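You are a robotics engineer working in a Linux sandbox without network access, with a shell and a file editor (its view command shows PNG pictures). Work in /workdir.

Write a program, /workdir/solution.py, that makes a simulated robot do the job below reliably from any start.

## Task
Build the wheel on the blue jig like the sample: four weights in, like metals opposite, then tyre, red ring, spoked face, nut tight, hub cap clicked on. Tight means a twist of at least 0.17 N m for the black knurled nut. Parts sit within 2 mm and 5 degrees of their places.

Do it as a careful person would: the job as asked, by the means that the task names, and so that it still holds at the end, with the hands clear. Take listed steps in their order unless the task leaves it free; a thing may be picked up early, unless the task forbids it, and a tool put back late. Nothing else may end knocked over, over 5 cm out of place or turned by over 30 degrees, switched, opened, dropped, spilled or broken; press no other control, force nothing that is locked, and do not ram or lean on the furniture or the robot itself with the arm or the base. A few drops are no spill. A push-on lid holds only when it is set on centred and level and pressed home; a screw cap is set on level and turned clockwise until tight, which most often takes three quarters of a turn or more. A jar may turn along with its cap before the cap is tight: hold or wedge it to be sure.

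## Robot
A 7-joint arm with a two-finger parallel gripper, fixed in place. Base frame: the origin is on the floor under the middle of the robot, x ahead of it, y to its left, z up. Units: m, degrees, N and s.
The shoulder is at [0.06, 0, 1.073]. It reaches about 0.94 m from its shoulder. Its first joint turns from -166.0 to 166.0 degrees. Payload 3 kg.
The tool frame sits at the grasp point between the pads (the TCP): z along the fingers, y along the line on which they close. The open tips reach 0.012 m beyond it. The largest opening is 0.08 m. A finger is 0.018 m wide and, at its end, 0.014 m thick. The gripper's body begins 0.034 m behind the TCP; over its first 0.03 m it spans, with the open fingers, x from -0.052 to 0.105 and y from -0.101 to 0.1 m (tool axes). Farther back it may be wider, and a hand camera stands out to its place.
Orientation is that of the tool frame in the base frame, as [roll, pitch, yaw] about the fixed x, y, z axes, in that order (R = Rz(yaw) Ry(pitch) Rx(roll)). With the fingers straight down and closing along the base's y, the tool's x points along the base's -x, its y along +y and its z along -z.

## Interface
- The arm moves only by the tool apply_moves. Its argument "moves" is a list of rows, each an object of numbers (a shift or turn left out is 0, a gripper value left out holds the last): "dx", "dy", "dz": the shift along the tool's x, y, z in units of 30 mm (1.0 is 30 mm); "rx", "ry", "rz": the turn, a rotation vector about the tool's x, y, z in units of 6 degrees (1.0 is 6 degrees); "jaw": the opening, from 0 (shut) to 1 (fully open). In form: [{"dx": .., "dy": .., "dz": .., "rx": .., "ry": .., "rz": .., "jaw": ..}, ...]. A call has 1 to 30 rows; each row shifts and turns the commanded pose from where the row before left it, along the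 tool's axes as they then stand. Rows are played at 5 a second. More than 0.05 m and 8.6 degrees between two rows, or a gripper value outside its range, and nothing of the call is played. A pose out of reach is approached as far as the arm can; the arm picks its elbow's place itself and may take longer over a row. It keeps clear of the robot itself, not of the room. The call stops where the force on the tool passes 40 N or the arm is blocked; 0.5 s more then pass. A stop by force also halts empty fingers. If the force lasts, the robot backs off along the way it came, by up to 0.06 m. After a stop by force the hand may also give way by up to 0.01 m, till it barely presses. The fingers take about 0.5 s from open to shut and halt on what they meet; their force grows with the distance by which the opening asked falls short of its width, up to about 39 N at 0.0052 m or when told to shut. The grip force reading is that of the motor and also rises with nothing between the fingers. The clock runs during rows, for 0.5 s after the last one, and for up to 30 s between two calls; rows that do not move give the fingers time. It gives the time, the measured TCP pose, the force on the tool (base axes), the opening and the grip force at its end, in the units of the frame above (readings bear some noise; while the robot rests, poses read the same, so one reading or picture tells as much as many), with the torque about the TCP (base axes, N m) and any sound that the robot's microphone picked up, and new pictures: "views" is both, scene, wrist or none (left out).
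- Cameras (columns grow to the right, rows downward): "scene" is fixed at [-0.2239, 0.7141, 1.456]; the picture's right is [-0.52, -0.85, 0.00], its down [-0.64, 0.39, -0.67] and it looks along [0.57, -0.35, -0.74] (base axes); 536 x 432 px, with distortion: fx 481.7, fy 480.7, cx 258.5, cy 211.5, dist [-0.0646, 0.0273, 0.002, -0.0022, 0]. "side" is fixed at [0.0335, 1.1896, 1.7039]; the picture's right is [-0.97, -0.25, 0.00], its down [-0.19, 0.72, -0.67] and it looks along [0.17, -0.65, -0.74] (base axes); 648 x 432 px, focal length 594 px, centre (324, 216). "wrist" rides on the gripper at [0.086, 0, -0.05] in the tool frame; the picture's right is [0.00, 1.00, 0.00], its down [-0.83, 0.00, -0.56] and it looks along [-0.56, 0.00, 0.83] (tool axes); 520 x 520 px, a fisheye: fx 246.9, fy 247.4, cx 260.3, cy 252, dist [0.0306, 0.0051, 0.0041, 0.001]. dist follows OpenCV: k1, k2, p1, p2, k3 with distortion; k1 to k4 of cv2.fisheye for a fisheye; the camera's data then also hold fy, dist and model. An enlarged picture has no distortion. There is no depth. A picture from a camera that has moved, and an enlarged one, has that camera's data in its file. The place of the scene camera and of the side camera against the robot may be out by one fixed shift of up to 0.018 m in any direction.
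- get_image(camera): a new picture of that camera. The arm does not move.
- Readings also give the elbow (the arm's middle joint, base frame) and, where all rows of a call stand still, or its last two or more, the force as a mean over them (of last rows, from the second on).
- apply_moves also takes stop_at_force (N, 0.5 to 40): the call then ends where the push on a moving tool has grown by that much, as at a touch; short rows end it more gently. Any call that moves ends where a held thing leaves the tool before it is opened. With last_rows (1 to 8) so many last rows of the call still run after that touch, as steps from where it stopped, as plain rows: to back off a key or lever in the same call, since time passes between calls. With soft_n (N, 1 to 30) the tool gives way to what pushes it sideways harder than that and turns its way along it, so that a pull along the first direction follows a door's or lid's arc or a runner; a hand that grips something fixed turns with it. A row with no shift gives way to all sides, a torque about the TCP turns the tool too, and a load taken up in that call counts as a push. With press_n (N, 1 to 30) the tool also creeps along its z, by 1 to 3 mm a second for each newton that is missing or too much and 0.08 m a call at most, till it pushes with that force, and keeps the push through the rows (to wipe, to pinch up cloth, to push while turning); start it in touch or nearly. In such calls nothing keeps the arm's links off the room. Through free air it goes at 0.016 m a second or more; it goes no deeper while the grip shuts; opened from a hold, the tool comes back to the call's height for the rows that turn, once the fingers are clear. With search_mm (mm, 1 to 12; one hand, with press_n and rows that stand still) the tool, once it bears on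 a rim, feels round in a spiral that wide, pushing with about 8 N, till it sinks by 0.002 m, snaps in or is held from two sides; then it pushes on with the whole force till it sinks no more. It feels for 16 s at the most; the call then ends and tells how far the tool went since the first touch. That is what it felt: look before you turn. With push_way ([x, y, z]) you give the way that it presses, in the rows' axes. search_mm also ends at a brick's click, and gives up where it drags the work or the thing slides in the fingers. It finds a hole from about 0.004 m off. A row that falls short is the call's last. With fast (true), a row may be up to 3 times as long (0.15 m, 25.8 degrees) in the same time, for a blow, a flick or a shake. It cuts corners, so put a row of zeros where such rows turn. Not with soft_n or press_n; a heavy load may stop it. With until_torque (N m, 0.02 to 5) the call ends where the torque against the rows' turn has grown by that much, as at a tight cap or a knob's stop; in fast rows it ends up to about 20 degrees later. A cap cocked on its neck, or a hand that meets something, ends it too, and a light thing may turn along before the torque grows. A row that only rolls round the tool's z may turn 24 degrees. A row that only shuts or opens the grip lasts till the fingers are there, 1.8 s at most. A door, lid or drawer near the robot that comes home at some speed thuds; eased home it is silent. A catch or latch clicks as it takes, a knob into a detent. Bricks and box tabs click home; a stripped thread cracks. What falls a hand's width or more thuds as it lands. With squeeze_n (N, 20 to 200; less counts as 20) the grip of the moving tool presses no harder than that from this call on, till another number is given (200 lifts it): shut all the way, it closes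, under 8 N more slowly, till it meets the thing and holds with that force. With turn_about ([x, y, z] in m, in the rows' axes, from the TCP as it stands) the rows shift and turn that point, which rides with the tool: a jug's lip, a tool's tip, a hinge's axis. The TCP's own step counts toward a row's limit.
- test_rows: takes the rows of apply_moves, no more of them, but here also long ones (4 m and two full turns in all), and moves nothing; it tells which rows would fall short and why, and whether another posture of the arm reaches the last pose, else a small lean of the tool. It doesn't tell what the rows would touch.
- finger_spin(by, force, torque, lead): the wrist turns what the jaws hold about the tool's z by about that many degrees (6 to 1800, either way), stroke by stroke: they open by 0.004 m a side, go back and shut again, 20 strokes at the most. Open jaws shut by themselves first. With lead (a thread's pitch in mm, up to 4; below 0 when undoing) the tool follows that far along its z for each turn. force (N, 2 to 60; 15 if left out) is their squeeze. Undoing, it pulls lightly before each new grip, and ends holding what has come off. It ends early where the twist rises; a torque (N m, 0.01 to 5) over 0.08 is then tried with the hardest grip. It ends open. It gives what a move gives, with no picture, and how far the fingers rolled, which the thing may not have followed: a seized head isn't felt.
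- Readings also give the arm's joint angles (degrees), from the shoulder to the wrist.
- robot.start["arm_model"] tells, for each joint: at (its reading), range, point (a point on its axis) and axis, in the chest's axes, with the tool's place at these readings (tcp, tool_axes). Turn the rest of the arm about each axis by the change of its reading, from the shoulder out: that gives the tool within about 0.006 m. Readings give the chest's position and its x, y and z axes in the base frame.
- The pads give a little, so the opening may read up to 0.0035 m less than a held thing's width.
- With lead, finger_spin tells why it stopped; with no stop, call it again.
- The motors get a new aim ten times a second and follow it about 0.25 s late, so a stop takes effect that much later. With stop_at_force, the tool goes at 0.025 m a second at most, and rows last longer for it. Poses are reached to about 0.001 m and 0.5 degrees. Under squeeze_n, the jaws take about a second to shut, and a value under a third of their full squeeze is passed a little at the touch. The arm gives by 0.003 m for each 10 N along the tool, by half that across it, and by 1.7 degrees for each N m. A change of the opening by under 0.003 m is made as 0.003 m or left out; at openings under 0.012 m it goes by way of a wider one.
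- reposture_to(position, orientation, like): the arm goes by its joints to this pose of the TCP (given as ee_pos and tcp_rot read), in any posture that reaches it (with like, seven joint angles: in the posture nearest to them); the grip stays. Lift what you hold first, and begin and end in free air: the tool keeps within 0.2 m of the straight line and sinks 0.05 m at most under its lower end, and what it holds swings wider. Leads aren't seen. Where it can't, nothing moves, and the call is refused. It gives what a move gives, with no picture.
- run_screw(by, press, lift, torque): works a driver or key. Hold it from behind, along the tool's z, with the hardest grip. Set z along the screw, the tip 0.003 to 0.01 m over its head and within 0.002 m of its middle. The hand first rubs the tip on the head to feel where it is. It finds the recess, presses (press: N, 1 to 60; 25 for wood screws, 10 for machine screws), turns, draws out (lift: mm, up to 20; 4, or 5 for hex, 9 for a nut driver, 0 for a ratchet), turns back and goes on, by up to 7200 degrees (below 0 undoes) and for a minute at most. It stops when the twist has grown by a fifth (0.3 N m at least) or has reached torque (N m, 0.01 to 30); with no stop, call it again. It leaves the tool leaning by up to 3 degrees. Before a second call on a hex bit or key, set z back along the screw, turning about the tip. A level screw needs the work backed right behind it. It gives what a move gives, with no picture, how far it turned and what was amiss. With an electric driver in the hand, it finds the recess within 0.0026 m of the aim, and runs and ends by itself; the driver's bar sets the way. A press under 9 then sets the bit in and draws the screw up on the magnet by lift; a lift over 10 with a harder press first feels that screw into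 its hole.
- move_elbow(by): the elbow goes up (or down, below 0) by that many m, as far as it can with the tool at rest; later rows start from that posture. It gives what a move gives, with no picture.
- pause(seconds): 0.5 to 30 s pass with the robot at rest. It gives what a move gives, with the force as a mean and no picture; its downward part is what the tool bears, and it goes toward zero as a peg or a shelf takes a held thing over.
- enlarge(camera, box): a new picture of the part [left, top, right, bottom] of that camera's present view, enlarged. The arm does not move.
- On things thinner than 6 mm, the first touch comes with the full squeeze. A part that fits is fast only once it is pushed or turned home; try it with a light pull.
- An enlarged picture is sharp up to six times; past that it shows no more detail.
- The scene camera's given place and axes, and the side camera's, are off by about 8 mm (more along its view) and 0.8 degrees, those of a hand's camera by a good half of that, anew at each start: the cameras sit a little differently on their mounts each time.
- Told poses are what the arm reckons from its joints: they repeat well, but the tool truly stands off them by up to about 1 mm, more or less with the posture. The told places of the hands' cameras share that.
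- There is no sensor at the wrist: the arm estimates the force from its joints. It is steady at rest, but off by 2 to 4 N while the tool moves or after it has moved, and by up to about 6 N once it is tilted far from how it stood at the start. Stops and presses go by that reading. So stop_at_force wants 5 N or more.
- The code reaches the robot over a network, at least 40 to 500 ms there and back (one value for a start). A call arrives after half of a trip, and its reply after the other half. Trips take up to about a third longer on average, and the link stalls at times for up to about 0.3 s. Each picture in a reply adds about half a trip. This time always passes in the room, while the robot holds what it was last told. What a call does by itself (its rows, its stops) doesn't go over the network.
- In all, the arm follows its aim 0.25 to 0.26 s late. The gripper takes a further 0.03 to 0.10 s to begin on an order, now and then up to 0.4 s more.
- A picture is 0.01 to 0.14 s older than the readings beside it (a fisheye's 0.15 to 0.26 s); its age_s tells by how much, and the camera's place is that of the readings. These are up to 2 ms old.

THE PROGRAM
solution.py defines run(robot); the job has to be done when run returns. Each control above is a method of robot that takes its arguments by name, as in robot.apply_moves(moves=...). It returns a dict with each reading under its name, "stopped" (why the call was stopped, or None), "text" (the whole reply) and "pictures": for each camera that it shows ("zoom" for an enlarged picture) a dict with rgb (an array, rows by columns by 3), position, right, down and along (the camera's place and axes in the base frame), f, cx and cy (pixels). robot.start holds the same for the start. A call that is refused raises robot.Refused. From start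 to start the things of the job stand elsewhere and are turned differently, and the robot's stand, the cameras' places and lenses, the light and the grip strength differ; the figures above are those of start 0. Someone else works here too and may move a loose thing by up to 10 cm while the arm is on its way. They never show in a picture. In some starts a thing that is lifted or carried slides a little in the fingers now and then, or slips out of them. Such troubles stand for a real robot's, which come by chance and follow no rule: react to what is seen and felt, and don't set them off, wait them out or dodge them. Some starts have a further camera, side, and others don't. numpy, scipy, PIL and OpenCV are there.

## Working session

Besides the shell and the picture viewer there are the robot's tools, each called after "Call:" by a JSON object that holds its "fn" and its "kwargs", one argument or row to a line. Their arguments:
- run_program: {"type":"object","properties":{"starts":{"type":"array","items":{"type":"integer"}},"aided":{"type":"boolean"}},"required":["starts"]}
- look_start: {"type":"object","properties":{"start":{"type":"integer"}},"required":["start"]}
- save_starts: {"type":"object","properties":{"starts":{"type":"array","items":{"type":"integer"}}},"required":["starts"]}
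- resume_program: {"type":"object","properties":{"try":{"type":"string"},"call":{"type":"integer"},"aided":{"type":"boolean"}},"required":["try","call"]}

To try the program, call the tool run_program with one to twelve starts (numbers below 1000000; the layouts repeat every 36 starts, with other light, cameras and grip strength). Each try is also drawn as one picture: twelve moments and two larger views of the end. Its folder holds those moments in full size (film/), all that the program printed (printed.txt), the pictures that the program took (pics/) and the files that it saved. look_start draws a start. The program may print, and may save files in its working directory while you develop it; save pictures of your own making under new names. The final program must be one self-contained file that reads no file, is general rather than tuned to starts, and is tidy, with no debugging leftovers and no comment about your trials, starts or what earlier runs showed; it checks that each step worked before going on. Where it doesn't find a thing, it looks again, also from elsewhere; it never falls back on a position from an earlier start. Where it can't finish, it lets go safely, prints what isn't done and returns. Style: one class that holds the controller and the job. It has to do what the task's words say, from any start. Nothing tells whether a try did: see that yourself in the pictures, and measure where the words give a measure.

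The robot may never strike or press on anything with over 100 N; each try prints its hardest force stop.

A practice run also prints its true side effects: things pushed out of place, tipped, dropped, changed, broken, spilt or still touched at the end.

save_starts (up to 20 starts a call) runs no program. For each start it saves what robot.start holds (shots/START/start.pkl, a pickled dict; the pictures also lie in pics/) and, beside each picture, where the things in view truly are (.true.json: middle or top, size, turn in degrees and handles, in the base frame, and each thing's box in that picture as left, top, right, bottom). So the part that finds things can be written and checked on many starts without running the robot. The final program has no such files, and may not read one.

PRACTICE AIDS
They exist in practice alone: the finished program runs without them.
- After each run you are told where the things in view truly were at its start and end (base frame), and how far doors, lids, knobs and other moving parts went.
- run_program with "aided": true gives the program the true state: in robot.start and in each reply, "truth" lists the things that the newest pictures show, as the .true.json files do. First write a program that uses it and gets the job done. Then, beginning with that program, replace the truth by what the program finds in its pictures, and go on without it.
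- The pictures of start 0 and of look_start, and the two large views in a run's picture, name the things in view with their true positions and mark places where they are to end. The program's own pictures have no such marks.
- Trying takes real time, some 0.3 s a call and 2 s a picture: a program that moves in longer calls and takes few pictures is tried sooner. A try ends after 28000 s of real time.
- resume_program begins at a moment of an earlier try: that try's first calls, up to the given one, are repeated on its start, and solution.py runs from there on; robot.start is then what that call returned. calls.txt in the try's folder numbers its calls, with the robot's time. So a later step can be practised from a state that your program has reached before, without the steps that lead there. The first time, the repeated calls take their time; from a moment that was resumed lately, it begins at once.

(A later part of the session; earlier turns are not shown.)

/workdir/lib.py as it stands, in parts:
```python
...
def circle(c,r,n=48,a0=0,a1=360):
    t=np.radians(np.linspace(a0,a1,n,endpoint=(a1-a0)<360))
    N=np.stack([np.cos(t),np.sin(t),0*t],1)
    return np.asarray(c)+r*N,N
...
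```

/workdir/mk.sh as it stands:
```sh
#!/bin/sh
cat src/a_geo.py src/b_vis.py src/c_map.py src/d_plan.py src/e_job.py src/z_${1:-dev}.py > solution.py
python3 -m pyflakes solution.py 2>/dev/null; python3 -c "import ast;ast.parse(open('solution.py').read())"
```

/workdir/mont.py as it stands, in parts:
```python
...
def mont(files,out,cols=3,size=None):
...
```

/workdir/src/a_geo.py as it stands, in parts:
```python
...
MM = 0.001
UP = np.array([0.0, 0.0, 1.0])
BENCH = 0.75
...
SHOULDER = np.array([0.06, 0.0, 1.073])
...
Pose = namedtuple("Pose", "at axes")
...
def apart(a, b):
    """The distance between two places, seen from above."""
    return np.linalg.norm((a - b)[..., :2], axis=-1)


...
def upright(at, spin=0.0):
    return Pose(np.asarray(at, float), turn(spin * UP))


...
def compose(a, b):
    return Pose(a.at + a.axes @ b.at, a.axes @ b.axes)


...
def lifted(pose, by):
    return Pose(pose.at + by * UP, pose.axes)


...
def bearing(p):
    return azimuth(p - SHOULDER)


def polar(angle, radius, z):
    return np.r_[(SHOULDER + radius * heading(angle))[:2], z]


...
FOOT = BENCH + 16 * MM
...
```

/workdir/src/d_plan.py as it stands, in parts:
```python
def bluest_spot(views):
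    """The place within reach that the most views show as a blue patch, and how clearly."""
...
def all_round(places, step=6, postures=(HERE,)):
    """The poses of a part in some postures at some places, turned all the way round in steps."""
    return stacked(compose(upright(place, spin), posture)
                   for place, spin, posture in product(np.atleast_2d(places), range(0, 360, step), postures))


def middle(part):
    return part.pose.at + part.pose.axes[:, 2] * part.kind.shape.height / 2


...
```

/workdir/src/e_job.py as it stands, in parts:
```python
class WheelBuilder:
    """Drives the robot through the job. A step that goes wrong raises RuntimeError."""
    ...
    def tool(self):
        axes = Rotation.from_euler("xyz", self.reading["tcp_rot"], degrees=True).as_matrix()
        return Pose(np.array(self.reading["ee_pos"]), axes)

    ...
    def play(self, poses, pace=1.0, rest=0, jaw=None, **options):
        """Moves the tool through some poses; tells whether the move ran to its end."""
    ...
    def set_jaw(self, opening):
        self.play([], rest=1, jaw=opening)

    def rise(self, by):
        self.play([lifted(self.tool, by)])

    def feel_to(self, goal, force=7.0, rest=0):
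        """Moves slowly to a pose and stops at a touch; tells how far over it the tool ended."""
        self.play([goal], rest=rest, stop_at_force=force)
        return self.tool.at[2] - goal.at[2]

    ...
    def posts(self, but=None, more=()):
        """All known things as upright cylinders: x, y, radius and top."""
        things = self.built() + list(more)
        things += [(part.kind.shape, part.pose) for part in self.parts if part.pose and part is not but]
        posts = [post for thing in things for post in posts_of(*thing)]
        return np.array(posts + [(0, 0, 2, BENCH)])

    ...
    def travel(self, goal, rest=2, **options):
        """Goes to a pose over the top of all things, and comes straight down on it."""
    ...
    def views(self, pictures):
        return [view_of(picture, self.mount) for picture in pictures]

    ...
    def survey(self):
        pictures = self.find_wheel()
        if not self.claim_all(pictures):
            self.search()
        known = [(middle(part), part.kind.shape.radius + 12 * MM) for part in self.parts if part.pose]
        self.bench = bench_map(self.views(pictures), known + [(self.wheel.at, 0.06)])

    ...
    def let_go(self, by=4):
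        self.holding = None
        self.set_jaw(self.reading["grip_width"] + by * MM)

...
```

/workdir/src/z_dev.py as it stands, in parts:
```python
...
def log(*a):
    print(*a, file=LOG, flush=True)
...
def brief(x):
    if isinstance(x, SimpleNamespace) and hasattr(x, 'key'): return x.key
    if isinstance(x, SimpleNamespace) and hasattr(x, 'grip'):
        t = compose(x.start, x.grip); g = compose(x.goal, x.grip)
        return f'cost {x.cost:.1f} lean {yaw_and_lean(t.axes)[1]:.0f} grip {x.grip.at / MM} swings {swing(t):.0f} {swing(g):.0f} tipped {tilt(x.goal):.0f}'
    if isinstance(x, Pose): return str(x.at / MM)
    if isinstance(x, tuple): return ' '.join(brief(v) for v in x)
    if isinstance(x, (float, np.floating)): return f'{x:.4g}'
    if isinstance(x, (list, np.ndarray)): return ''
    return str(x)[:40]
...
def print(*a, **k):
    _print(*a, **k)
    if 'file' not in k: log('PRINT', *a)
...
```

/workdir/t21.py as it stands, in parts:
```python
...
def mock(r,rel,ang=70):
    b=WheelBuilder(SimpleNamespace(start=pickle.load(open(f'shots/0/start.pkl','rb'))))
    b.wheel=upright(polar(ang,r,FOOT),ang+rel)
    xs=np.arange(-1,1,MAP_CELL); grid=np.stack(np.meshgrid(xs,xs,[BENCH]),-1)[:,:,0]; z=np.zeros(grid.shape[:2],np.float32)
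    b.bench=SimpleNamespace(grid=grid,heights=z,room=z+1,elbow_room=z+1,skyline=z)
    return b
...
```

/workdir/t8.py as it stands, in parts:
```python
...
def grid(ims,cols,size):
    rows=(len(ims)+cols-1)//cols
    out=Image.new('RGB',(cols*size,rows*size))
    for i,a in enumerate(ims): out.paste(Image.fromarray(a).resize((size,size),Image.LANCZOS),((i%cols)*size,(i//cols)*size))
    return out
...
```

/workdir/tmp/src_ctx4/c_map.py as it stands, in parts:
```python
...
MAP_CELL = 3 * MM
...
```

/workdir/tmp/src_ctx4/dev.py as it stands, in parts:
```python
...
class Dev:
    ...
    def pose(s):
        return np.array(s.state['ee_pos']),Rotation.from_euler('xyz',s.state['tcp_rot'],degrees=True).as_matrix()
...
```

View /workdir/runs/021_start63/film.png

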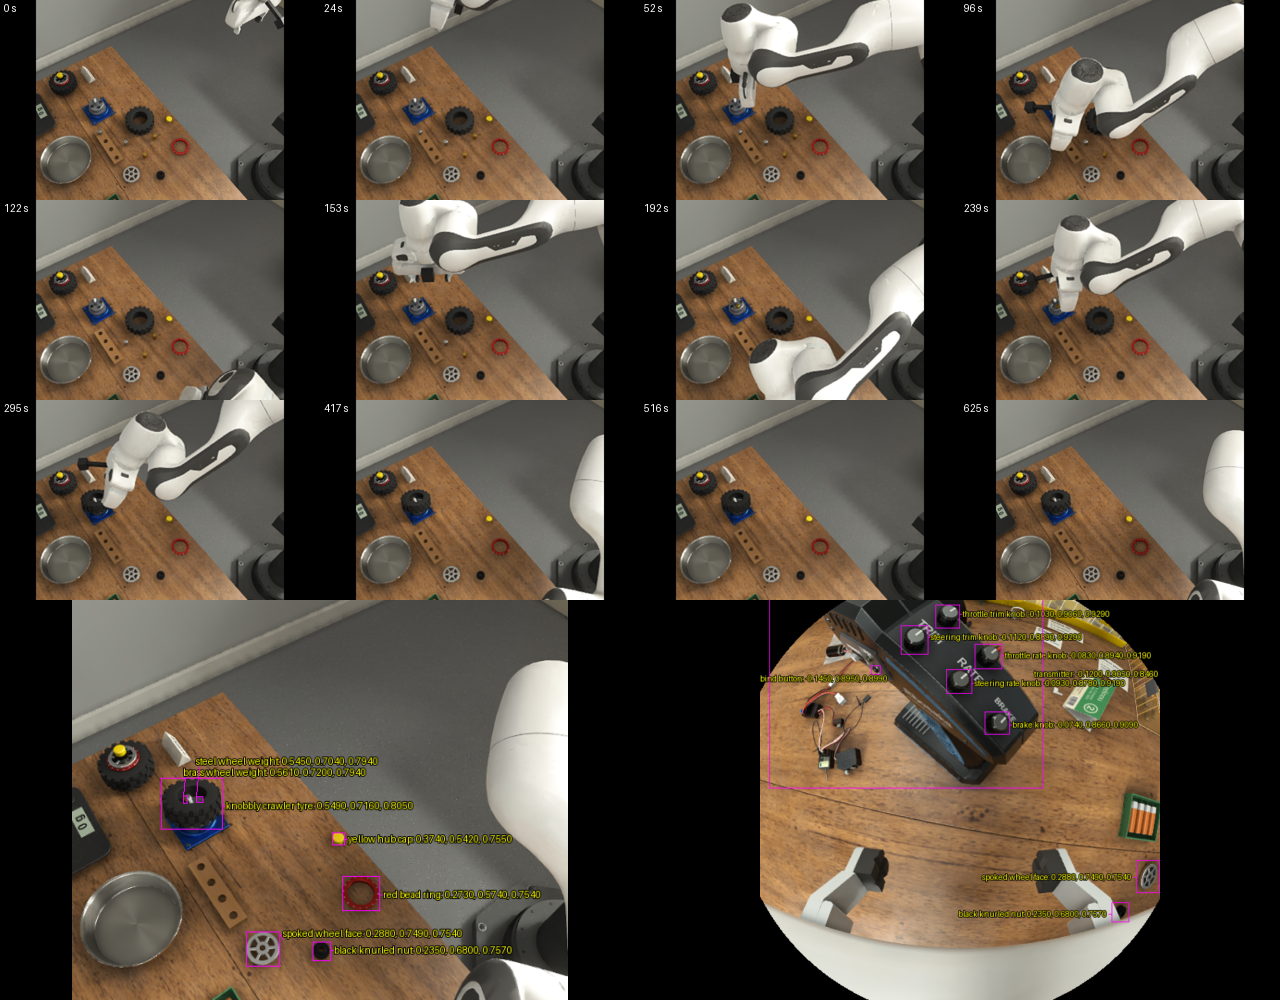

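```bash
cd /workdir && sed -i 's/    if isinstance(x, Pose): return str(x.at \/ MM)/    if isinstance(x, Pose): return str(x.at \/ MM) if x.at.ndim == 1 else ""/' src/z_dev.py; cat > lg.sh <<'E'
#!/bin/sh
# condensed log
grep -v '^      fit\|^ \[.*\]$\|^ \.\.\.' runs/$1/log.txt | sed 's/\[\[[^]]*\]$//; s/^ \[.*\]\] //; s/stopped in row \([0-9]*\): the force on the tool changed.*/touch/' | cut -c1-${2:-170}
E
sh lg.sh 021_start63 | sed -n '10,85p'
```

```text
wheel [544.6 718.8 765.3] 0.867 0
   plan steel 
 -> None
91s c47 > set_aside steel
91s c47 > take steel 
   plan steel 
-> cost 4.3 lean 24 grip [ 0.   0.  30.6] swings 352 303 tipped 0
   sight steel  8 -> [457.5 757.  753. ]
   take  -> True
100s c52 > put_down 
112s c61 > let_go 8
   plan tyre 
 -> cost 10.5 lean 17 grip [  0.  -35.   39.1] swings 301 327 tipped 0
122s c70 > fit_part brass
122s c70 > take brass 
   plan brass 
-> cost 20.5 lean 28 grip [ 4.5  0.  30.8] swings 301 329 tipped 7
   sight brass  8 -> [345.5 621.2 750. ]
   take  -> True
132s c75 > insert brass
142s c83 > let_go 
MISS brass [ 0.4  0.3 -0.2] 0.0
153s c91 > fit_part brass
153s c91 > take brass 
   plan brass 
-> cost 11.4 lean 17 grip [-4.5  0.  30.1] swings 302 312 tipped 7
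   sight brass  8 -> [311.8 682.7 750. ]
   take  -> True
162s c96 > insert brass
172s c104 > let_go 
MISS brass [ 0.   0.1 -0.7] 0.5
183s c112 > fit_part steel
183s c112 > take steel 
   plan steel 
-> cost 17.4 lean -35 grip [ 0.  0. 31.] swings 273 213 tipped 0
   sight steel  8 -> [ 97.2 766.1 750. ]
   take  -> True
194s c118 > insert steel
   GRIP moved [ 0.   0.1 -1.2] 5.7
   GRIP moved [ 0.7 -0.3 -3.5] 3.2
211s c131 > let_go 
MISS steel [-0.1  1.   0.6] 0.4
223s c139 > fit_part steel
223s c139 > take steel 
   plan steel 
-> cost 9.9 lean 10 grip [-4.5  0.  29.4] swings 300 377 tipped 7
   sight steel  8 -> [381.4 707.8 750. ]
   take  -> True
233s c144 > insert steel
243s c152 > let_go 
MISS steel [-0.2  0.2  0.1] 0.1
254s c160 > fit_part tyre
254s c160 > take tyre 
   plan tyre 
-> cost 10.6 lean 17 grip [  0.  -35.   39.1] swings 301 327 tipped 0
   sight tyre  8 -> [420.8 627.3 750. ]
   take  -> True
261s c165 > insert tyre
      c167 {} at [427.4 597.1 819.7] F [-1.6, -1.1, -0.2] T [0.08, -0.36, -0.01] w 0.0 25.4 stopped in row 1: the held thing left the tool; the commanded pose is now the 
PRINT Trying again: the tyre slipped out of the fingers
263s c167 > let_go 
266s c169 > fit_part tyre
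266s c169 > search 
   sight tyre  14 -> [444.4 611.7 750. ]
272s c173 > take tyre 
   plan tyre 
-> cost 10.6 lean 17 grip [  0.  -35.   39.1] swings 297 327 tipped 0
   sight tyre  8 -> [445.  611.9 750. ]
   take  -> True
280s c178 > insert tyre
   GRIP moved [3.7 0.7 0.5] 1.3
289s c185 > let_go 
PRINT Trying again: the tyre isn't on the wheel
295s c190 > fit_part tyre
295s c190 > search 
   sight tyre  14 -> None
```

```bash
cd /workdir && sh lg.sh 021_start41 | sed -n '10,100p'; echo; sh lg.sh 021_start69 | sed -n '10,50p'
```

```text
wheel [395.9 770.2 765.9] 0.84 0
   plan tyre 
 -> cost 8.4 lean 17 grip [  0.  -35.   39.1] swings 300 301 tipped 0
   plan cap 
 -> cost 3.5 lean 17 grip [ 0.   0.  17.1] swings 371 333 tipped 0
84s c54 > fit_part brass
84s c54 > take brass 
   plan brass 
-> cost 11.1 lean 17 grip [ 4.5  0.  30.1] swings 301 313 tipped 7
   sight brass  8 -> [134.3 658.6 750. ]
   take  -> True
93s c59 > insert brass
101s c67 > let_go 
MISS brass [ 0.6  0.3 -0.3] 0.1
110s c75 > fit_part brass
110s c75 > take brass 
   plan brass 
-> cost 8.5 lean 10 grip [-2.5  0.  29.4] swings 302 299 tipped 7
   sight brass  8 -> [148.2 600.3 750. ]
   take  -> True
118s c80 > insert brass
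126s c88 > let_go 
MISS brass [-0.2 -0.3 -0.3] 0.7
135s c96 > fit_part steel
135s c96 > take steel 
   plan steel 
-> cost 8.4 lean 24 grip [ 4.5  0.  30.6] swings 302 377 tipped 0
   sight steel  8 -> [206.7 604.8 750. ]
   take  -> True
143s c101 > insert steel
153s c109 > let_go 
MISS steel [ 0.2 -0.7 -0.2] 0.5
162s c117 > fit_part steel
162s c117 > take steel 
   plan steel 
-> cost 6.3 lean 10 grip [-4.5  0.  31.9] swings 298 375 tipped 0
   sight steel  8 -> [306.5 602.1 750. ]
      c121 {} at [302.3 602.1 792.7] F [0.0, -1.9, 3.3] T [0.16, 0.02, 0.14] w 0.0213 0.0 touch
PRINT Trying again: the hand met something beside the steel weight
170s c122 > fit_part steel
170s c122 > take steel 
   plan steel 
-> cost 6.3 lean 10 grip [-4.5  0.  31.9] swings 316 375 tipped 0
   sight steel  8 -> [306.3 602.  750. ]
   take  -> True
178s c127 > insert steel
186s c135 > let_go 
PRINT Trying again: the steel weight isn't on the wheel
194s c143 > fit_part steel
194s c143 > search 
   sight steel  14 -> None
   sight steel  14 -> None
   sight steel  14 -> None
   sight steel  14 -> [407.  691.8 756. ]
235s c168 > set_aside steel
235s c168 > take steel 
   plan steel 
-> None
   take  -> False
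235s c168 > take steel 
   plan steel 
-> None
   take  -> False
PRINT Trying again: the hand can't get at the steel weight
237s c169 > fit_part steel
237s c169 > set_aside steel
237s c169 > take steel 
   plan steel 
-> None
   take  -> False
237s c169 > take steel 
   plan steel 
-> None
   take  -> False
PRINT Trying again: the hand can't get at the steel weight
238s c170 > fit_part steel
238s c170 > set_aside steel
238s c170 > take steel 
   plan steel 
-> None
   take  -> False
238s c170 > take steel 
   plan steel 
-> None
   take  -> False
PRINT Trying again: the hand can't get at the steel weight
238s c171 > fit_part steel
238s c171 > set_aside steel
238s c171 > take steel 
   plan steel 
-> None

wheel [545.4 620.3 765.9] 0.788 0
   plan tyre 
 -> cost 8.4 lean 17 grip [  0.  -35.   39.1] swings 300 300 tipped 0
   plan nut 
 -> None
84s c52 > set_aside nut
84s c52 > take nut 
   plan nut 
-> cost 18.6 lean 36 grip [ 0.   0.  17.2] swings 359 304 tipped 0
   sight nut  8 -> [559.6 727.1 750. ]
      c57 {} at [560.1 726.4 772. ] F [-0.6, 0.7, 1.2] T [0.05, -0.02, -0.05] w 0.0335 0.1 touch
PRINT Trying again: the hand met something beside the nut
   plan nut 
 -> None
92s c58 > set_aside nut
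92s c58 > take nut 
   plan nut 
-> cost 33.5 lean 36 grip [ 0.   0.  17.2] swings 358 304 tipped 0
   sight nut  8 -> [559.4 726.8 750. ]
      c63 {} at [559.  726.7 772.2] F [-1.2, 0.0, 1.6] T [0.09, 0.04, -0.01] w 0.0335 0.1 touch
PRINT Trying again: the hand met something beside the nut
   plan nut 
 -> None
100s c64 > set_aside nut
100s c64 > take nut 
   plan nut 
-> cost 48.5 lean 36 grip [ 0.   0.  17.2] swings 358 304 tipped 0
   sight nut  8 -> [559.5 726.8 750. ]
      c69 {} at [559.8 727.6 771.6] F [-0.5, 0.3, -0.1] T [0.06, 0.0, -0.17] w 0.0335 0.0 touch
PRINT Trying again: the hand met something beside the nut
   plan nut 
 -> None
106s c70 > set_aside nut
106s c70 > take nut 
   plan nut 
-> cost 63.5 lean 36 grip [ 0.   0.  17.2] swings 358 304 tipped 0
   sight nut  8 -> [559.2 726.9 750. ]
      c75 {} at [558.9 727.2 771.9] F [-0.8, 1.0, 0.6] T [0.11, 0.01, -0.08] w 0.0335 0.0 touch
PRINT Trying again: the hand met something beside the nut
   plan nut 
 -> None
```

```bash
cd /workdir && cat mont.py; grep -v '^ \[.*\]$\|^ \.\.\.' runs/021_start41/log.txt | sed -n '/178s c127/,/235s c168/p' | cut -c1-150 | head -30;  grep -v '^ \[.*\]$\|^ \.\.\.' runs/021_start63/log.txt | sed -n '/272s c173/,/295s c190/p' | cut -c1-150 | head -30
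```

```text
import sys, cv2, numpy as np
def mont(files,out,cols=3,size=None):
    ims=[]
    for f in files:
        im=cv2.imread(f) if isinstance(f,str) else f
        if size: im=cv2.resize(im,(size,int(size*im.shape[0]/im.shape[1])),interpolation=cv2.INTER_AREA if size<im.shape[1] else cv2.INTER_CUBIC)
        if isinstance(f,str): cv2.putText(im,f.split('/')[-1][:-4],(4,16),0,0.5,(0,255,255),1)
        ims.append(im)
    H=max(i.shape[0] for i in ims); W=max(i.shape[1] for i in ims)
    rows=(len(ims)+cols-1)//cols
    M=np.zeros((rows*H,cols*W,3),np.uint8)
    for k,im in enumerate(ims):
        M[k//cols*H:k//cols*H+im.shape[0],k%cols*W:k%cols*W+im.shape[1]]=im
    cv2.imwrite(out,M)
if __name__=='__main__':
    mont(sys.argv[4:],sys.argv[1],int(sys.argv[2]),int(sys.argv[3]) or None)
178s c127 > insert steel
      fit 31 q=0.19 n=109 d [-4.2 -0.1 -0.1] [ 0.8 11.5 -0.1]
      fit 32 q=0.61 n=942 d [-0.3  0.1  0.1] [ 0.  -0.  -0.3]
186s c135 > let_go 
      fit 33 q=0.46 n=87 d [-0.1  1.9  3.9] [-0.5  0.3  0. ]
      fit 34 q=0.26 n=156 d [ 1.6 -0.7 14. ] [ 1.5 -1.1 -0. ]
PRINT Trying again: the steel weight isn't on the wheel
194s c143 > fit_part steel
194s c143 > search 
      fit 35 q=0.14 n=103 d [-3.7 -2.7  4.3] [-0.6  0.2 -0. ]
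      fit 36 q=0.18 n=131 d [-0.  -0.9 -0. ] [0. 0. 0.]
   sight steel  14 -> None
      fit 37 q=0.11 n=106 d [ 7.7 -0.7  4.1] [ 0. -0. -0.]
      fit 38 q=0.18 n=114 d [-0.  -1.1  0.1] [-1.3  0.  -0. ]
   sight steel  14 -> None
      fit 39 q=0.12 n=122 d [-10.   -7.9  -1.7] [-0.5 -0.1  0. ]
      fit 40 q=0.19 n=118 d [ 0.  -0.6 -0.5] [-0.  0. -0.]
   sight steel  14 -> None
      fit 41 q=0.15 n=108 d [ 0.6 -6.1  1.4] [-0.4  0.1  0. ]
      fit 42 q=0.62 n=133 d [-0.2 -0.6  0.3] [-1.8 -0.1  0. ]
   sight steel  14 -> [407.  691.8 756. ]
235s c168 > set_aside steel
272s c173 > take tyre [[544.9 718.9 784.9]
   plan tyre [[544.9 718.9 784.9]
 [544.9 718.9 784.9]] -> cost 10.6 lean 17 grip [  0.  -35.   39.1] swings 297 327 tipped 0
      fit 41 q=0.64 n=197 d [0.8 0.2 0.3] [-0.   0.1  0. ]
   sight tyre  8 -> [445.  611.9 750. ]
   take  -> True
280s c178 > insert tyre
      fit 42 q=0.58 n=158 d [3.7 0.7 0.5] [ 1.3 -0.1  0. ]
   GRIP moved [3.7 0.7 0.5] 1.3
      fit 43 q=0.15 n=229 d [ 0.1 -0.6  0. ] [-0.  -0.  -3.8]
289s c185 > let_go 
      fit 44 q=0.10 n=233 d [ 0.1  0.4 14.1] [-0.7  0.7  0. ]
PRINT Trying again: the tyre isn't on the wheel
295s c190 > fit_part tyre
```

View /workdir/runs/021_start69/film.png

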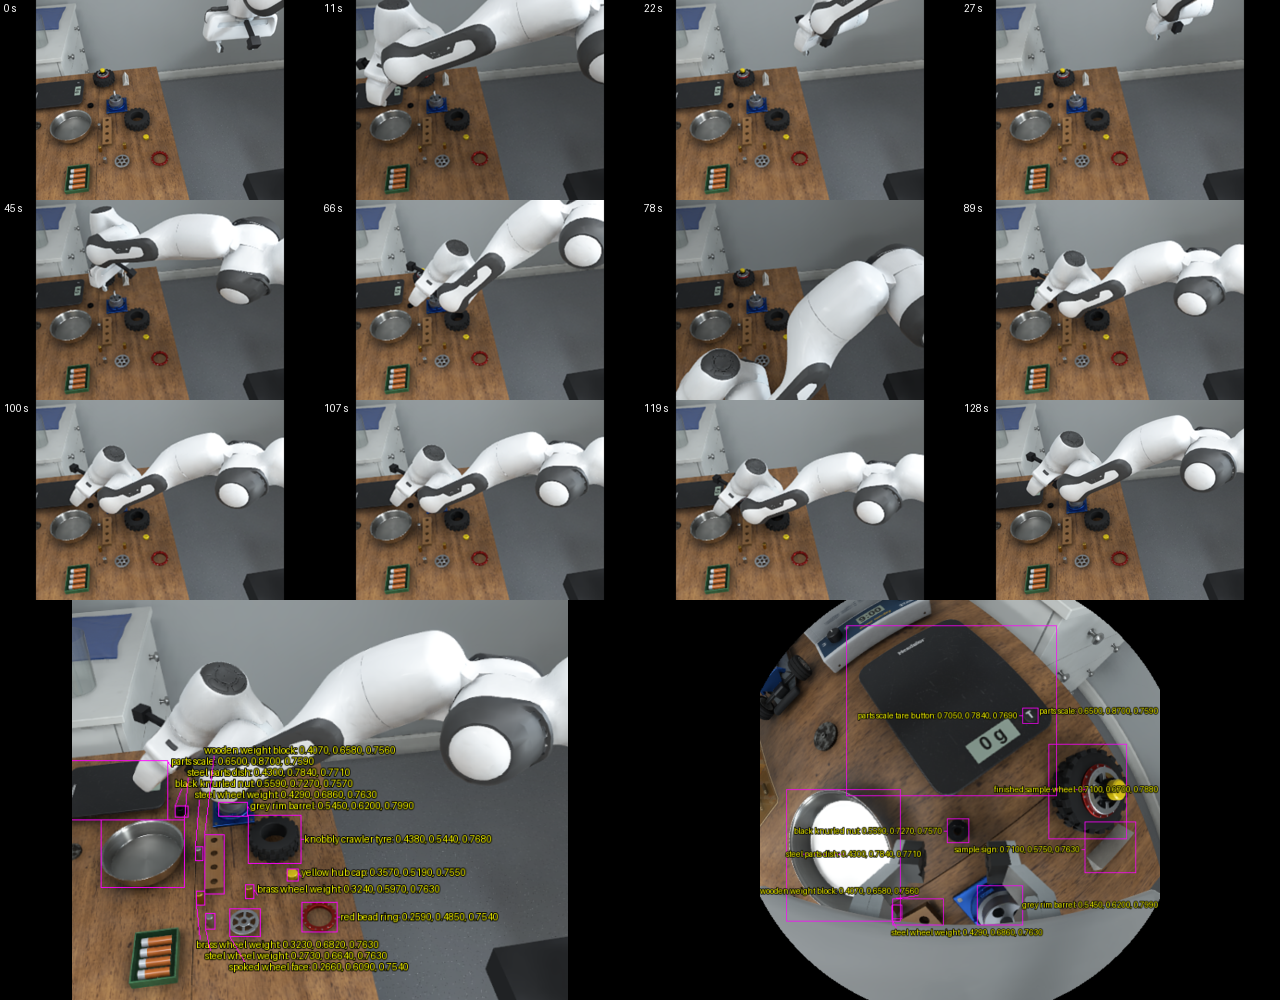

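```bash
cd /workdir && python3 mont.py tmp/m1.png 3 420 runs/021_start41/f030.jpg runs/021_start41/f031.jpg runs/021_start41/f032.jpg runs/021_start41/f033.jpg runs/021_start41/f034.jpg runs/021_start41/f042.jpg runs/021_start63/f042.jpg runs/021_start63/f043.jpg runs/021_start63/f044.jpg
cat > t26.py <<'E'
exec(open('t21.py').read().split("if __name__")[0])
from mont import mont
def load(run):
    d=pickle.load(open(f'runs/{run}/survey.pkl','rb')); b=mock(0.7,0); b.bench=SimpleNamespace(**d['bench']); b.wheel=Pose(*d['wheel'])
    for p,q in zip(b.parts,d['parts']): p.pose=q and Pose(*q)
    return b
def picture(b,half=0.3):
    h=b.bench.heights; im=np.zeros(h.shape+(3,),np.uint8)+60
    cols={16:(0,200,0),24:(0,200,200),34:(0,140,255),46:(0,0,255),60:(200,0,200),80:(255,0,0),110:(255,200,0),160:(255,255,255)}
    for k,c in cols.items(): im[np.abs(h/MM-k)<0.5]=c
    im[(b.bench.elbow_room==0)&(h==0)]=20
    im=cv2.resize(im,None,fx=3,fy=3,interpolation=cv2.INTER_NEAREST); o=b.bench.grid[0,0,:2]
    for x,y,r,t in b.posts()[:-1]: cv2.circle(im,tuple(np.int32((np.array([x,y])-o)/MM)),int(r/MM),(255,255,255),1)
    cv2.circle(im,tuple(np.int32((SHOULDER[:2]-o)/MM)),890,(150,150,150),1)
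    c=np.int32((b.wheel.at[:2]-o)/MM); im=cv2.copyMakeBorder(im,600,600,600,600,0)
    return im[c[1]+600-250:c[1]+600+300,c[0]+600-450:c[0]+600+250][::-1].copy()
if __name__=='__main__':
    mont([picture(load(r)) for r in sys.argv[1:]],'tmp/m2.png',2,640)
E
python3 t26.py 021_start69 021_start41 021_start63 021_start62
```

```text
(no output)
```

View /workdir/tmp/m1.png

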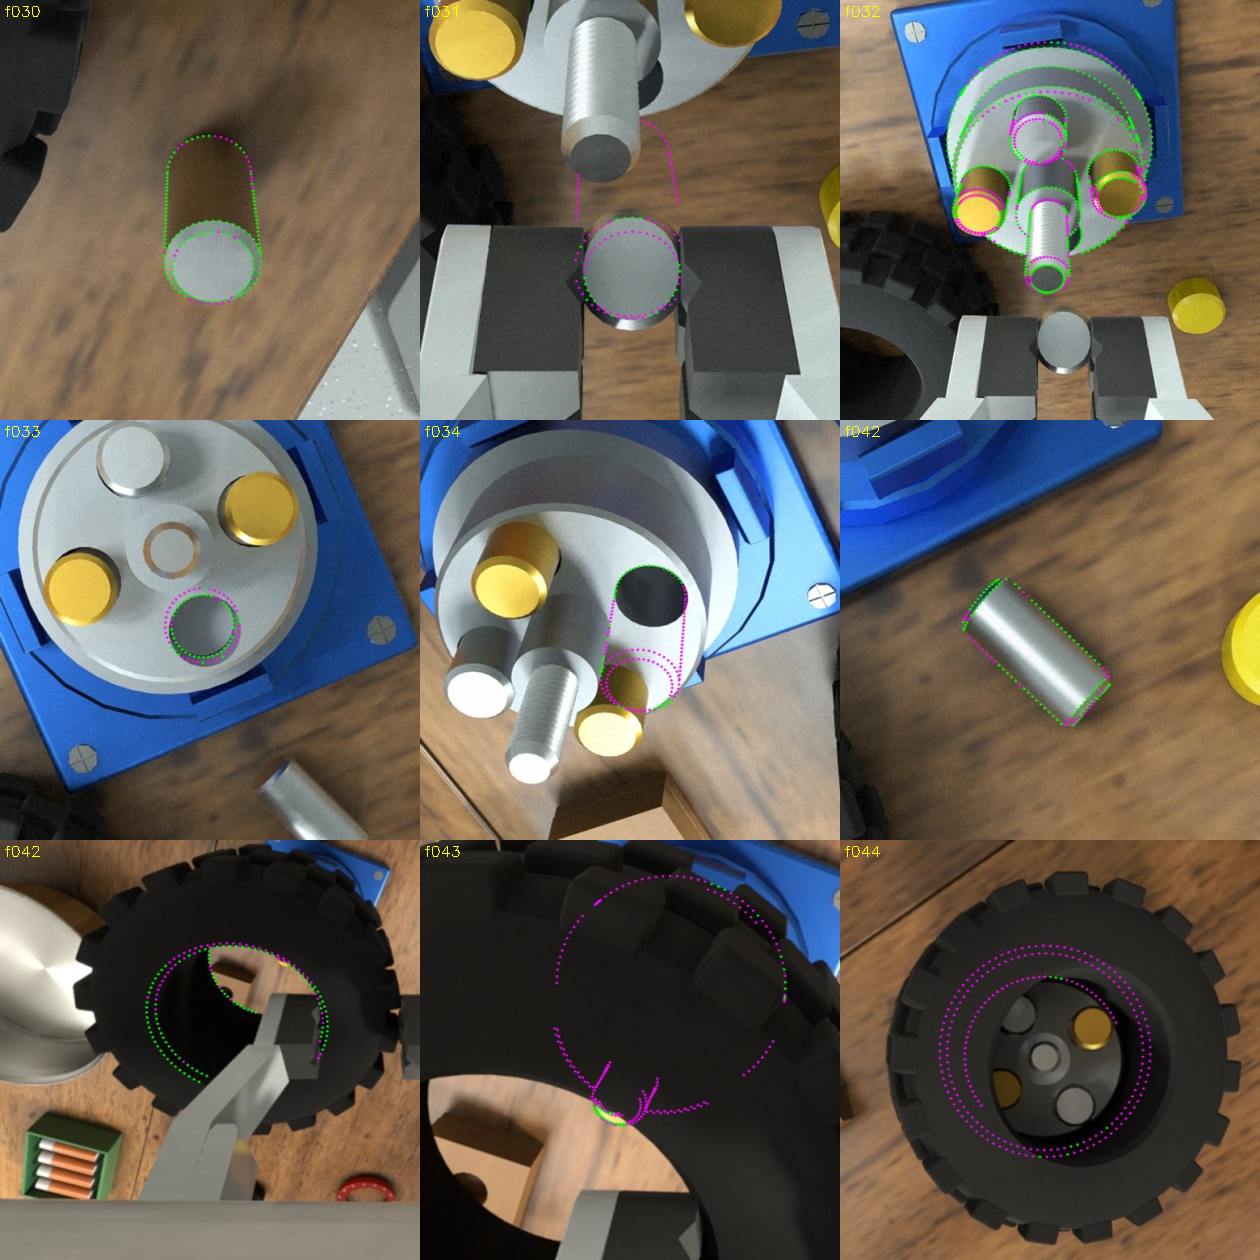

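View /workdir/tmp/m2.png

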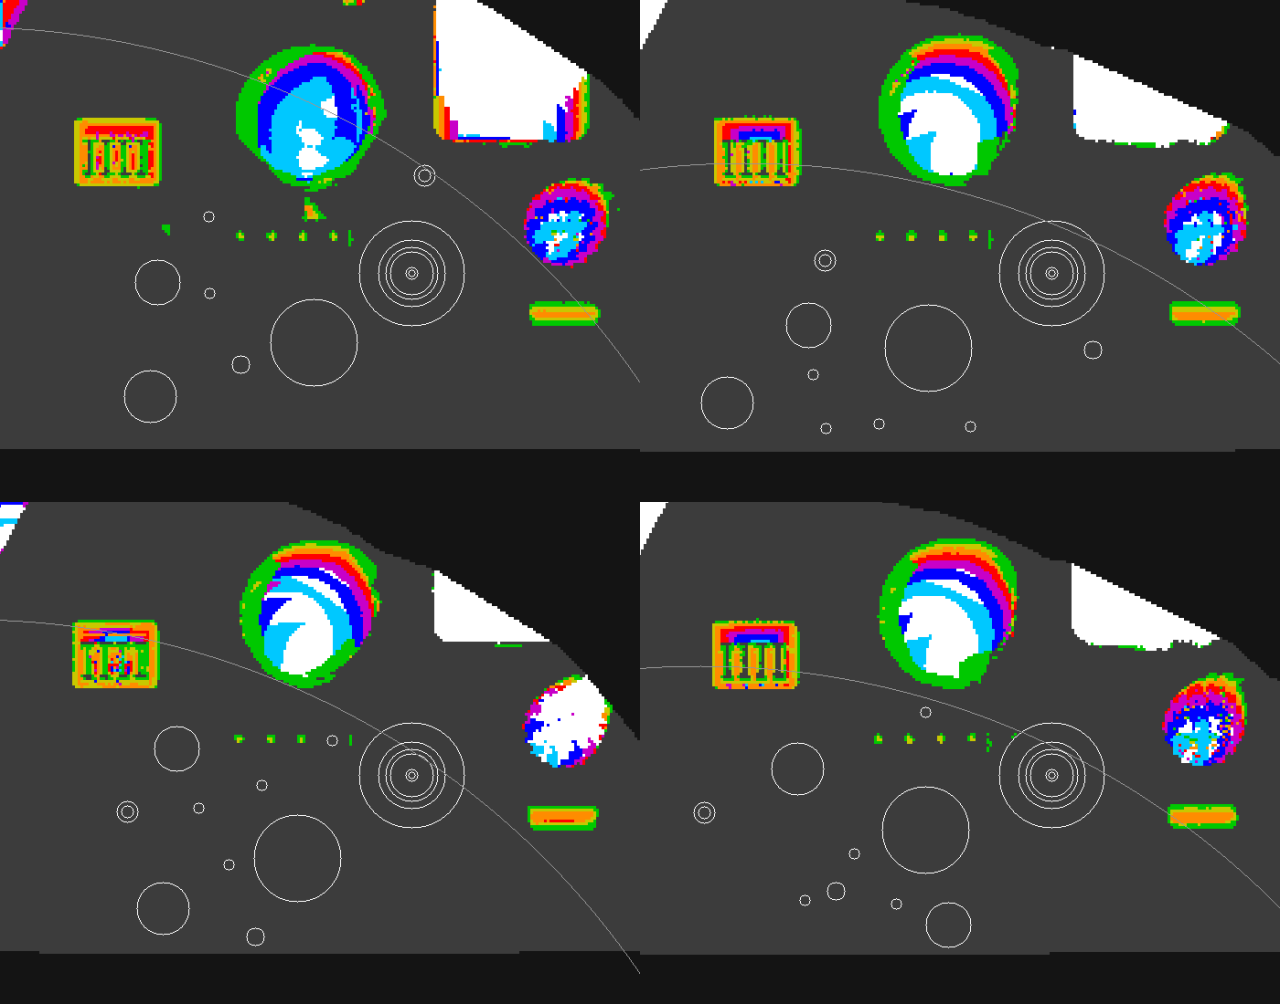

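```bash
cd /workdir && cat > src/z_slip.py <<'E'


np.set_printoptions(precision=0, suppress=True, linewidth=200)
NAMES = dict(brass='brass wheel weight', steel='steel wheel weight', tyre='knobbly crawler tyre', ring='red bead ring', face='spoked wheel face', nut='black knurled nut', cap='yellow hub cap')
LOG = open('log.txt', 'w')
def log(*a): print(*a, file=LOG, flush=True)
def things(r):
    t = r['truth']; return t['things'] if isinstance(t, dict) else t
def run(robot):
    b = WheelBuilder(robot); T = things(robot.start)
    place, _ = bluest_spot(b.views(robot.start['pictures'].values())); b.wheel = upright(np.r_[place[:2], FOOT])
    xs = np.arange(-1, 1, MAP_CELL); grid = np.stack(np.meshgrid(xs, xs, [BENCH]), -1)[:, :, 0]; z = np.zeros(grid.shape[:2], np.float32)
    b.bench = SimpleNamespace(grid=grid, heights=z, room=z + 1, elbow_room=z + 1, skyline=z + 0.04)
    used = []
    for p in b.parts:
        for t in T:
            if t['name'] == NAMES[p.key] and t['centre'] not in used and (t.get('tilt') or 0) < 20:
                used.append(t['centre']); p.pose = upright(np.array(t['centre']) - p.kind.shape.height / 2 * UP); break
    def seen(p, near):
        c = [t for t in things(b.reading) if t['name'] == NAMES[p.key]]
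        return min(c, key=lambda t: np.linalg.norm(t['centre'] - near)) if c else None
    def rel(p):
        t = seen(p, b.tool.at)
        return (np.round((t['centre'] - b.tool.at) @ b.tool.axes / MM), t.get('tilt'), t['yaw'], b.reading['grip_width']) if t else None
    for p in b.parts:
        if not p.pose or apart(p.pose.at, SHOULDER) > 0.82: continue
        plan = b.plan(p, all_round(p.pose.at))
        if not plan: continue
        g = compose(plan.start, plan.grip)
        try:
            b.travel(lifted(g, 0.045), jaw=(p.kind.width + 9) * MM, rest=0, views='wrist')
            t = seen(p, p.pose.at)
            if not t or apart(np.array(t['centre']), p.pose.at) > 0.003: log(p.key, 'moved'); continue
            b.feel_to(g, 12); b.set_jaw(0); t0 = b.reading['clock']; w0 = b.reading['grip_width']
            b.holding, b.grip = p, plan.grip
            exp = np.round((middle(p) - g.at) @ g.axes / MM)
            b.play([lifted(g, 0.05)])
            far = Pose(polar(bearing(g.at) - 14, 0.6, g.at[2] + 0.1), g.axes)
            b.play([far], rest=2, views='wrist'); r1 = rel(p)
            b.play([], rest=8); b.play([lifted(g, 0.05)], rest=2, views='wrist'); r2 = rel(p)
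            log(p.key, round(t0), exp, w0, '|', r1, '|', r2)
            b.feel_to(g, 6); b.let_go(8); b.rise(0.05)
        except RuntimeError as e:
            t1 = b.reading['clock']; at = b.tool.at
            b.holding = None; b.play([], rest=4, jaw=0.08, views='both'); t = seen(p, at)
            log(p.key, 'EVENT', e, round(t1 - t0, 1), 'tool-g', (at - g.at) / MM, 'now', t and (np.array(t['centre']) - middle(p)) / MM, t and t.get('tilt'))
            p.pose = None; b.rise(0.05)
    log('grip', b.reading['clock'])
E
sh mk.sh slip; cat > t27.py <<'E'
import re,glob,collections,pickle
import numpy as np
H={0.026:'w',0.036:'tyre',0.008:'ring',0.009:'face',0.0135:'nut',0.011:'cap'}
st=collections.defaultdict(list)
for f in sorted(glob.glob('runs/0[12][14]_start*/f*.pkl')):
    d=pickle.load(open(f,'rb')); h=round(d['group'][0][0],4); sp=tuple(d['spread'])
    kind={(3,0.7,2,1.5,5,0):'grip',(1,1,0.4,0.1,0.1,4):'wheel',(3,3,2,3,3,0):'on'}.get(sp)
    if kind: st[kind,H.get(h,len(d['group']))].append(round(d['q'],2))
for k in sorted(st,key=str): print(k,sorted(st[k]))
E
python3 t27.py
```

```text
('grip', 'cap') [0.6, 0.61, 0.65, 0.77]
('grip', 'face') [0.74, 0.75, 0.78, 0.79]
('grip', 'nut') [0.39, 0.43, 0.47, 0.49, 0.51, 0.52]
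('grip', 'ring') [0.74, 0.76, 0.77, 0.78]
('grip', 'tyre') [0.57, 0.58, 0.61, 0.65, 0.67]
('grip', 'w') [0.19, 0.56, 0.56, 0.58, 0.59, 0.6, 0.61, 0.61, 0.61, 0.62, 0.63, 0.64, 0.64, 0.66, 0.67, 0.67, 0.68, 0.69, 0.69, 0.69, 0.7, 0.71, 0.71, 0.71, 0.72, 0.73, 0.75, 0.76, 0.77, 0.77, 0.77, 0.77, 0.77, 0.77, 0.77, 0.77, 0.77, 0.77, 0.77, 0.78, 0.78, 0.78, 0.78, 0.78, 0.78, 0.78, 0.78, 0.78, 0.78, 0.78, 0.78, 0.78, 0.78, 0.79, 0.79, 0.79, 0.79, 0.79, 0.79, 0.79, 0.79, 0.79, 0.79, 0.79, 0.8, 0.8, 0.8, 0.8, 0.8, 0.8, 0.8, 0.81, 0.81, 0.81, 0.81, 0.81, 0.81, 0.82, 0.83, 0.85, 0.88]
('on', 'cap') [0.79, 0.79, 0.82, 0.84, 0.87, 0.87, 0.88, 0.88]
('on', 'face') [0.8, 0.8, 0.81, 0.81, 0.81, 0.82, 0.83, 0.84]
('on', 'nut') [0.44, 0.45, 0.46, 0.46, 0.49, 0.49, 0.5, 0.5, 0.53, 0.54]
('on', 'ring') [0.73, 0.75, 0.79, 0.81, 0.82, 0.85, 0.87, 0.87]
('on', 'tyre') [0.1, 0.61, 0.62, 0.62, 0.63, 0.67, 0.68, 0.73, 0.75]
('on', 'w') [0.26, 0.46, 0.7, 0.73, 0.73, 0.73, 0.73, 0.75, 0.76, 0.76, 0.77, 0.77, 0.78, 0.78, 0.78, 0.79, 0.79, 0.8, 0.81, 0.81, 0.81, 0.81, 0.82, 0.82, 0.82, 0.82, 0.82, 0.82, 0.82, 0.83, 0.83, 0.83, 0.83, 0.83, 0.84, 0.84, 0.85, 0.85, 0.85, 0.86, 0.86, 0.86, 0.86, 0.88, 0.88, 0.89, 0.89, 0.89]
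('wheel', 1) [0.75, 0.76, 0.76, 0.77, 0.78, 0.8]
('wheel', 2) [0.7, 0.71, 0.71, 0.72, 0.73, 0.76]
('wheel', 3) [0.65, 0.67, 0.68, 0.69, 0.69, 0.69, 0.7]
('wheel', 4) [0.61, 0.62, 0.67, 0.72, 0.72, 0.74]
('wheel', 5) [0.14, 0.15, 0.22, 0.27, 0.35]
('wheel', 6) [0.37, 0.49, 0.55, 0.58]
('wheel', 7) [0.51, 0.54, 0.58, 0.61]
('wheel', 8) [0.51, 0.62, 0.63, 0.69]
('wheel', 9) [0.45, 0.47, 0.47, 0.49]
```

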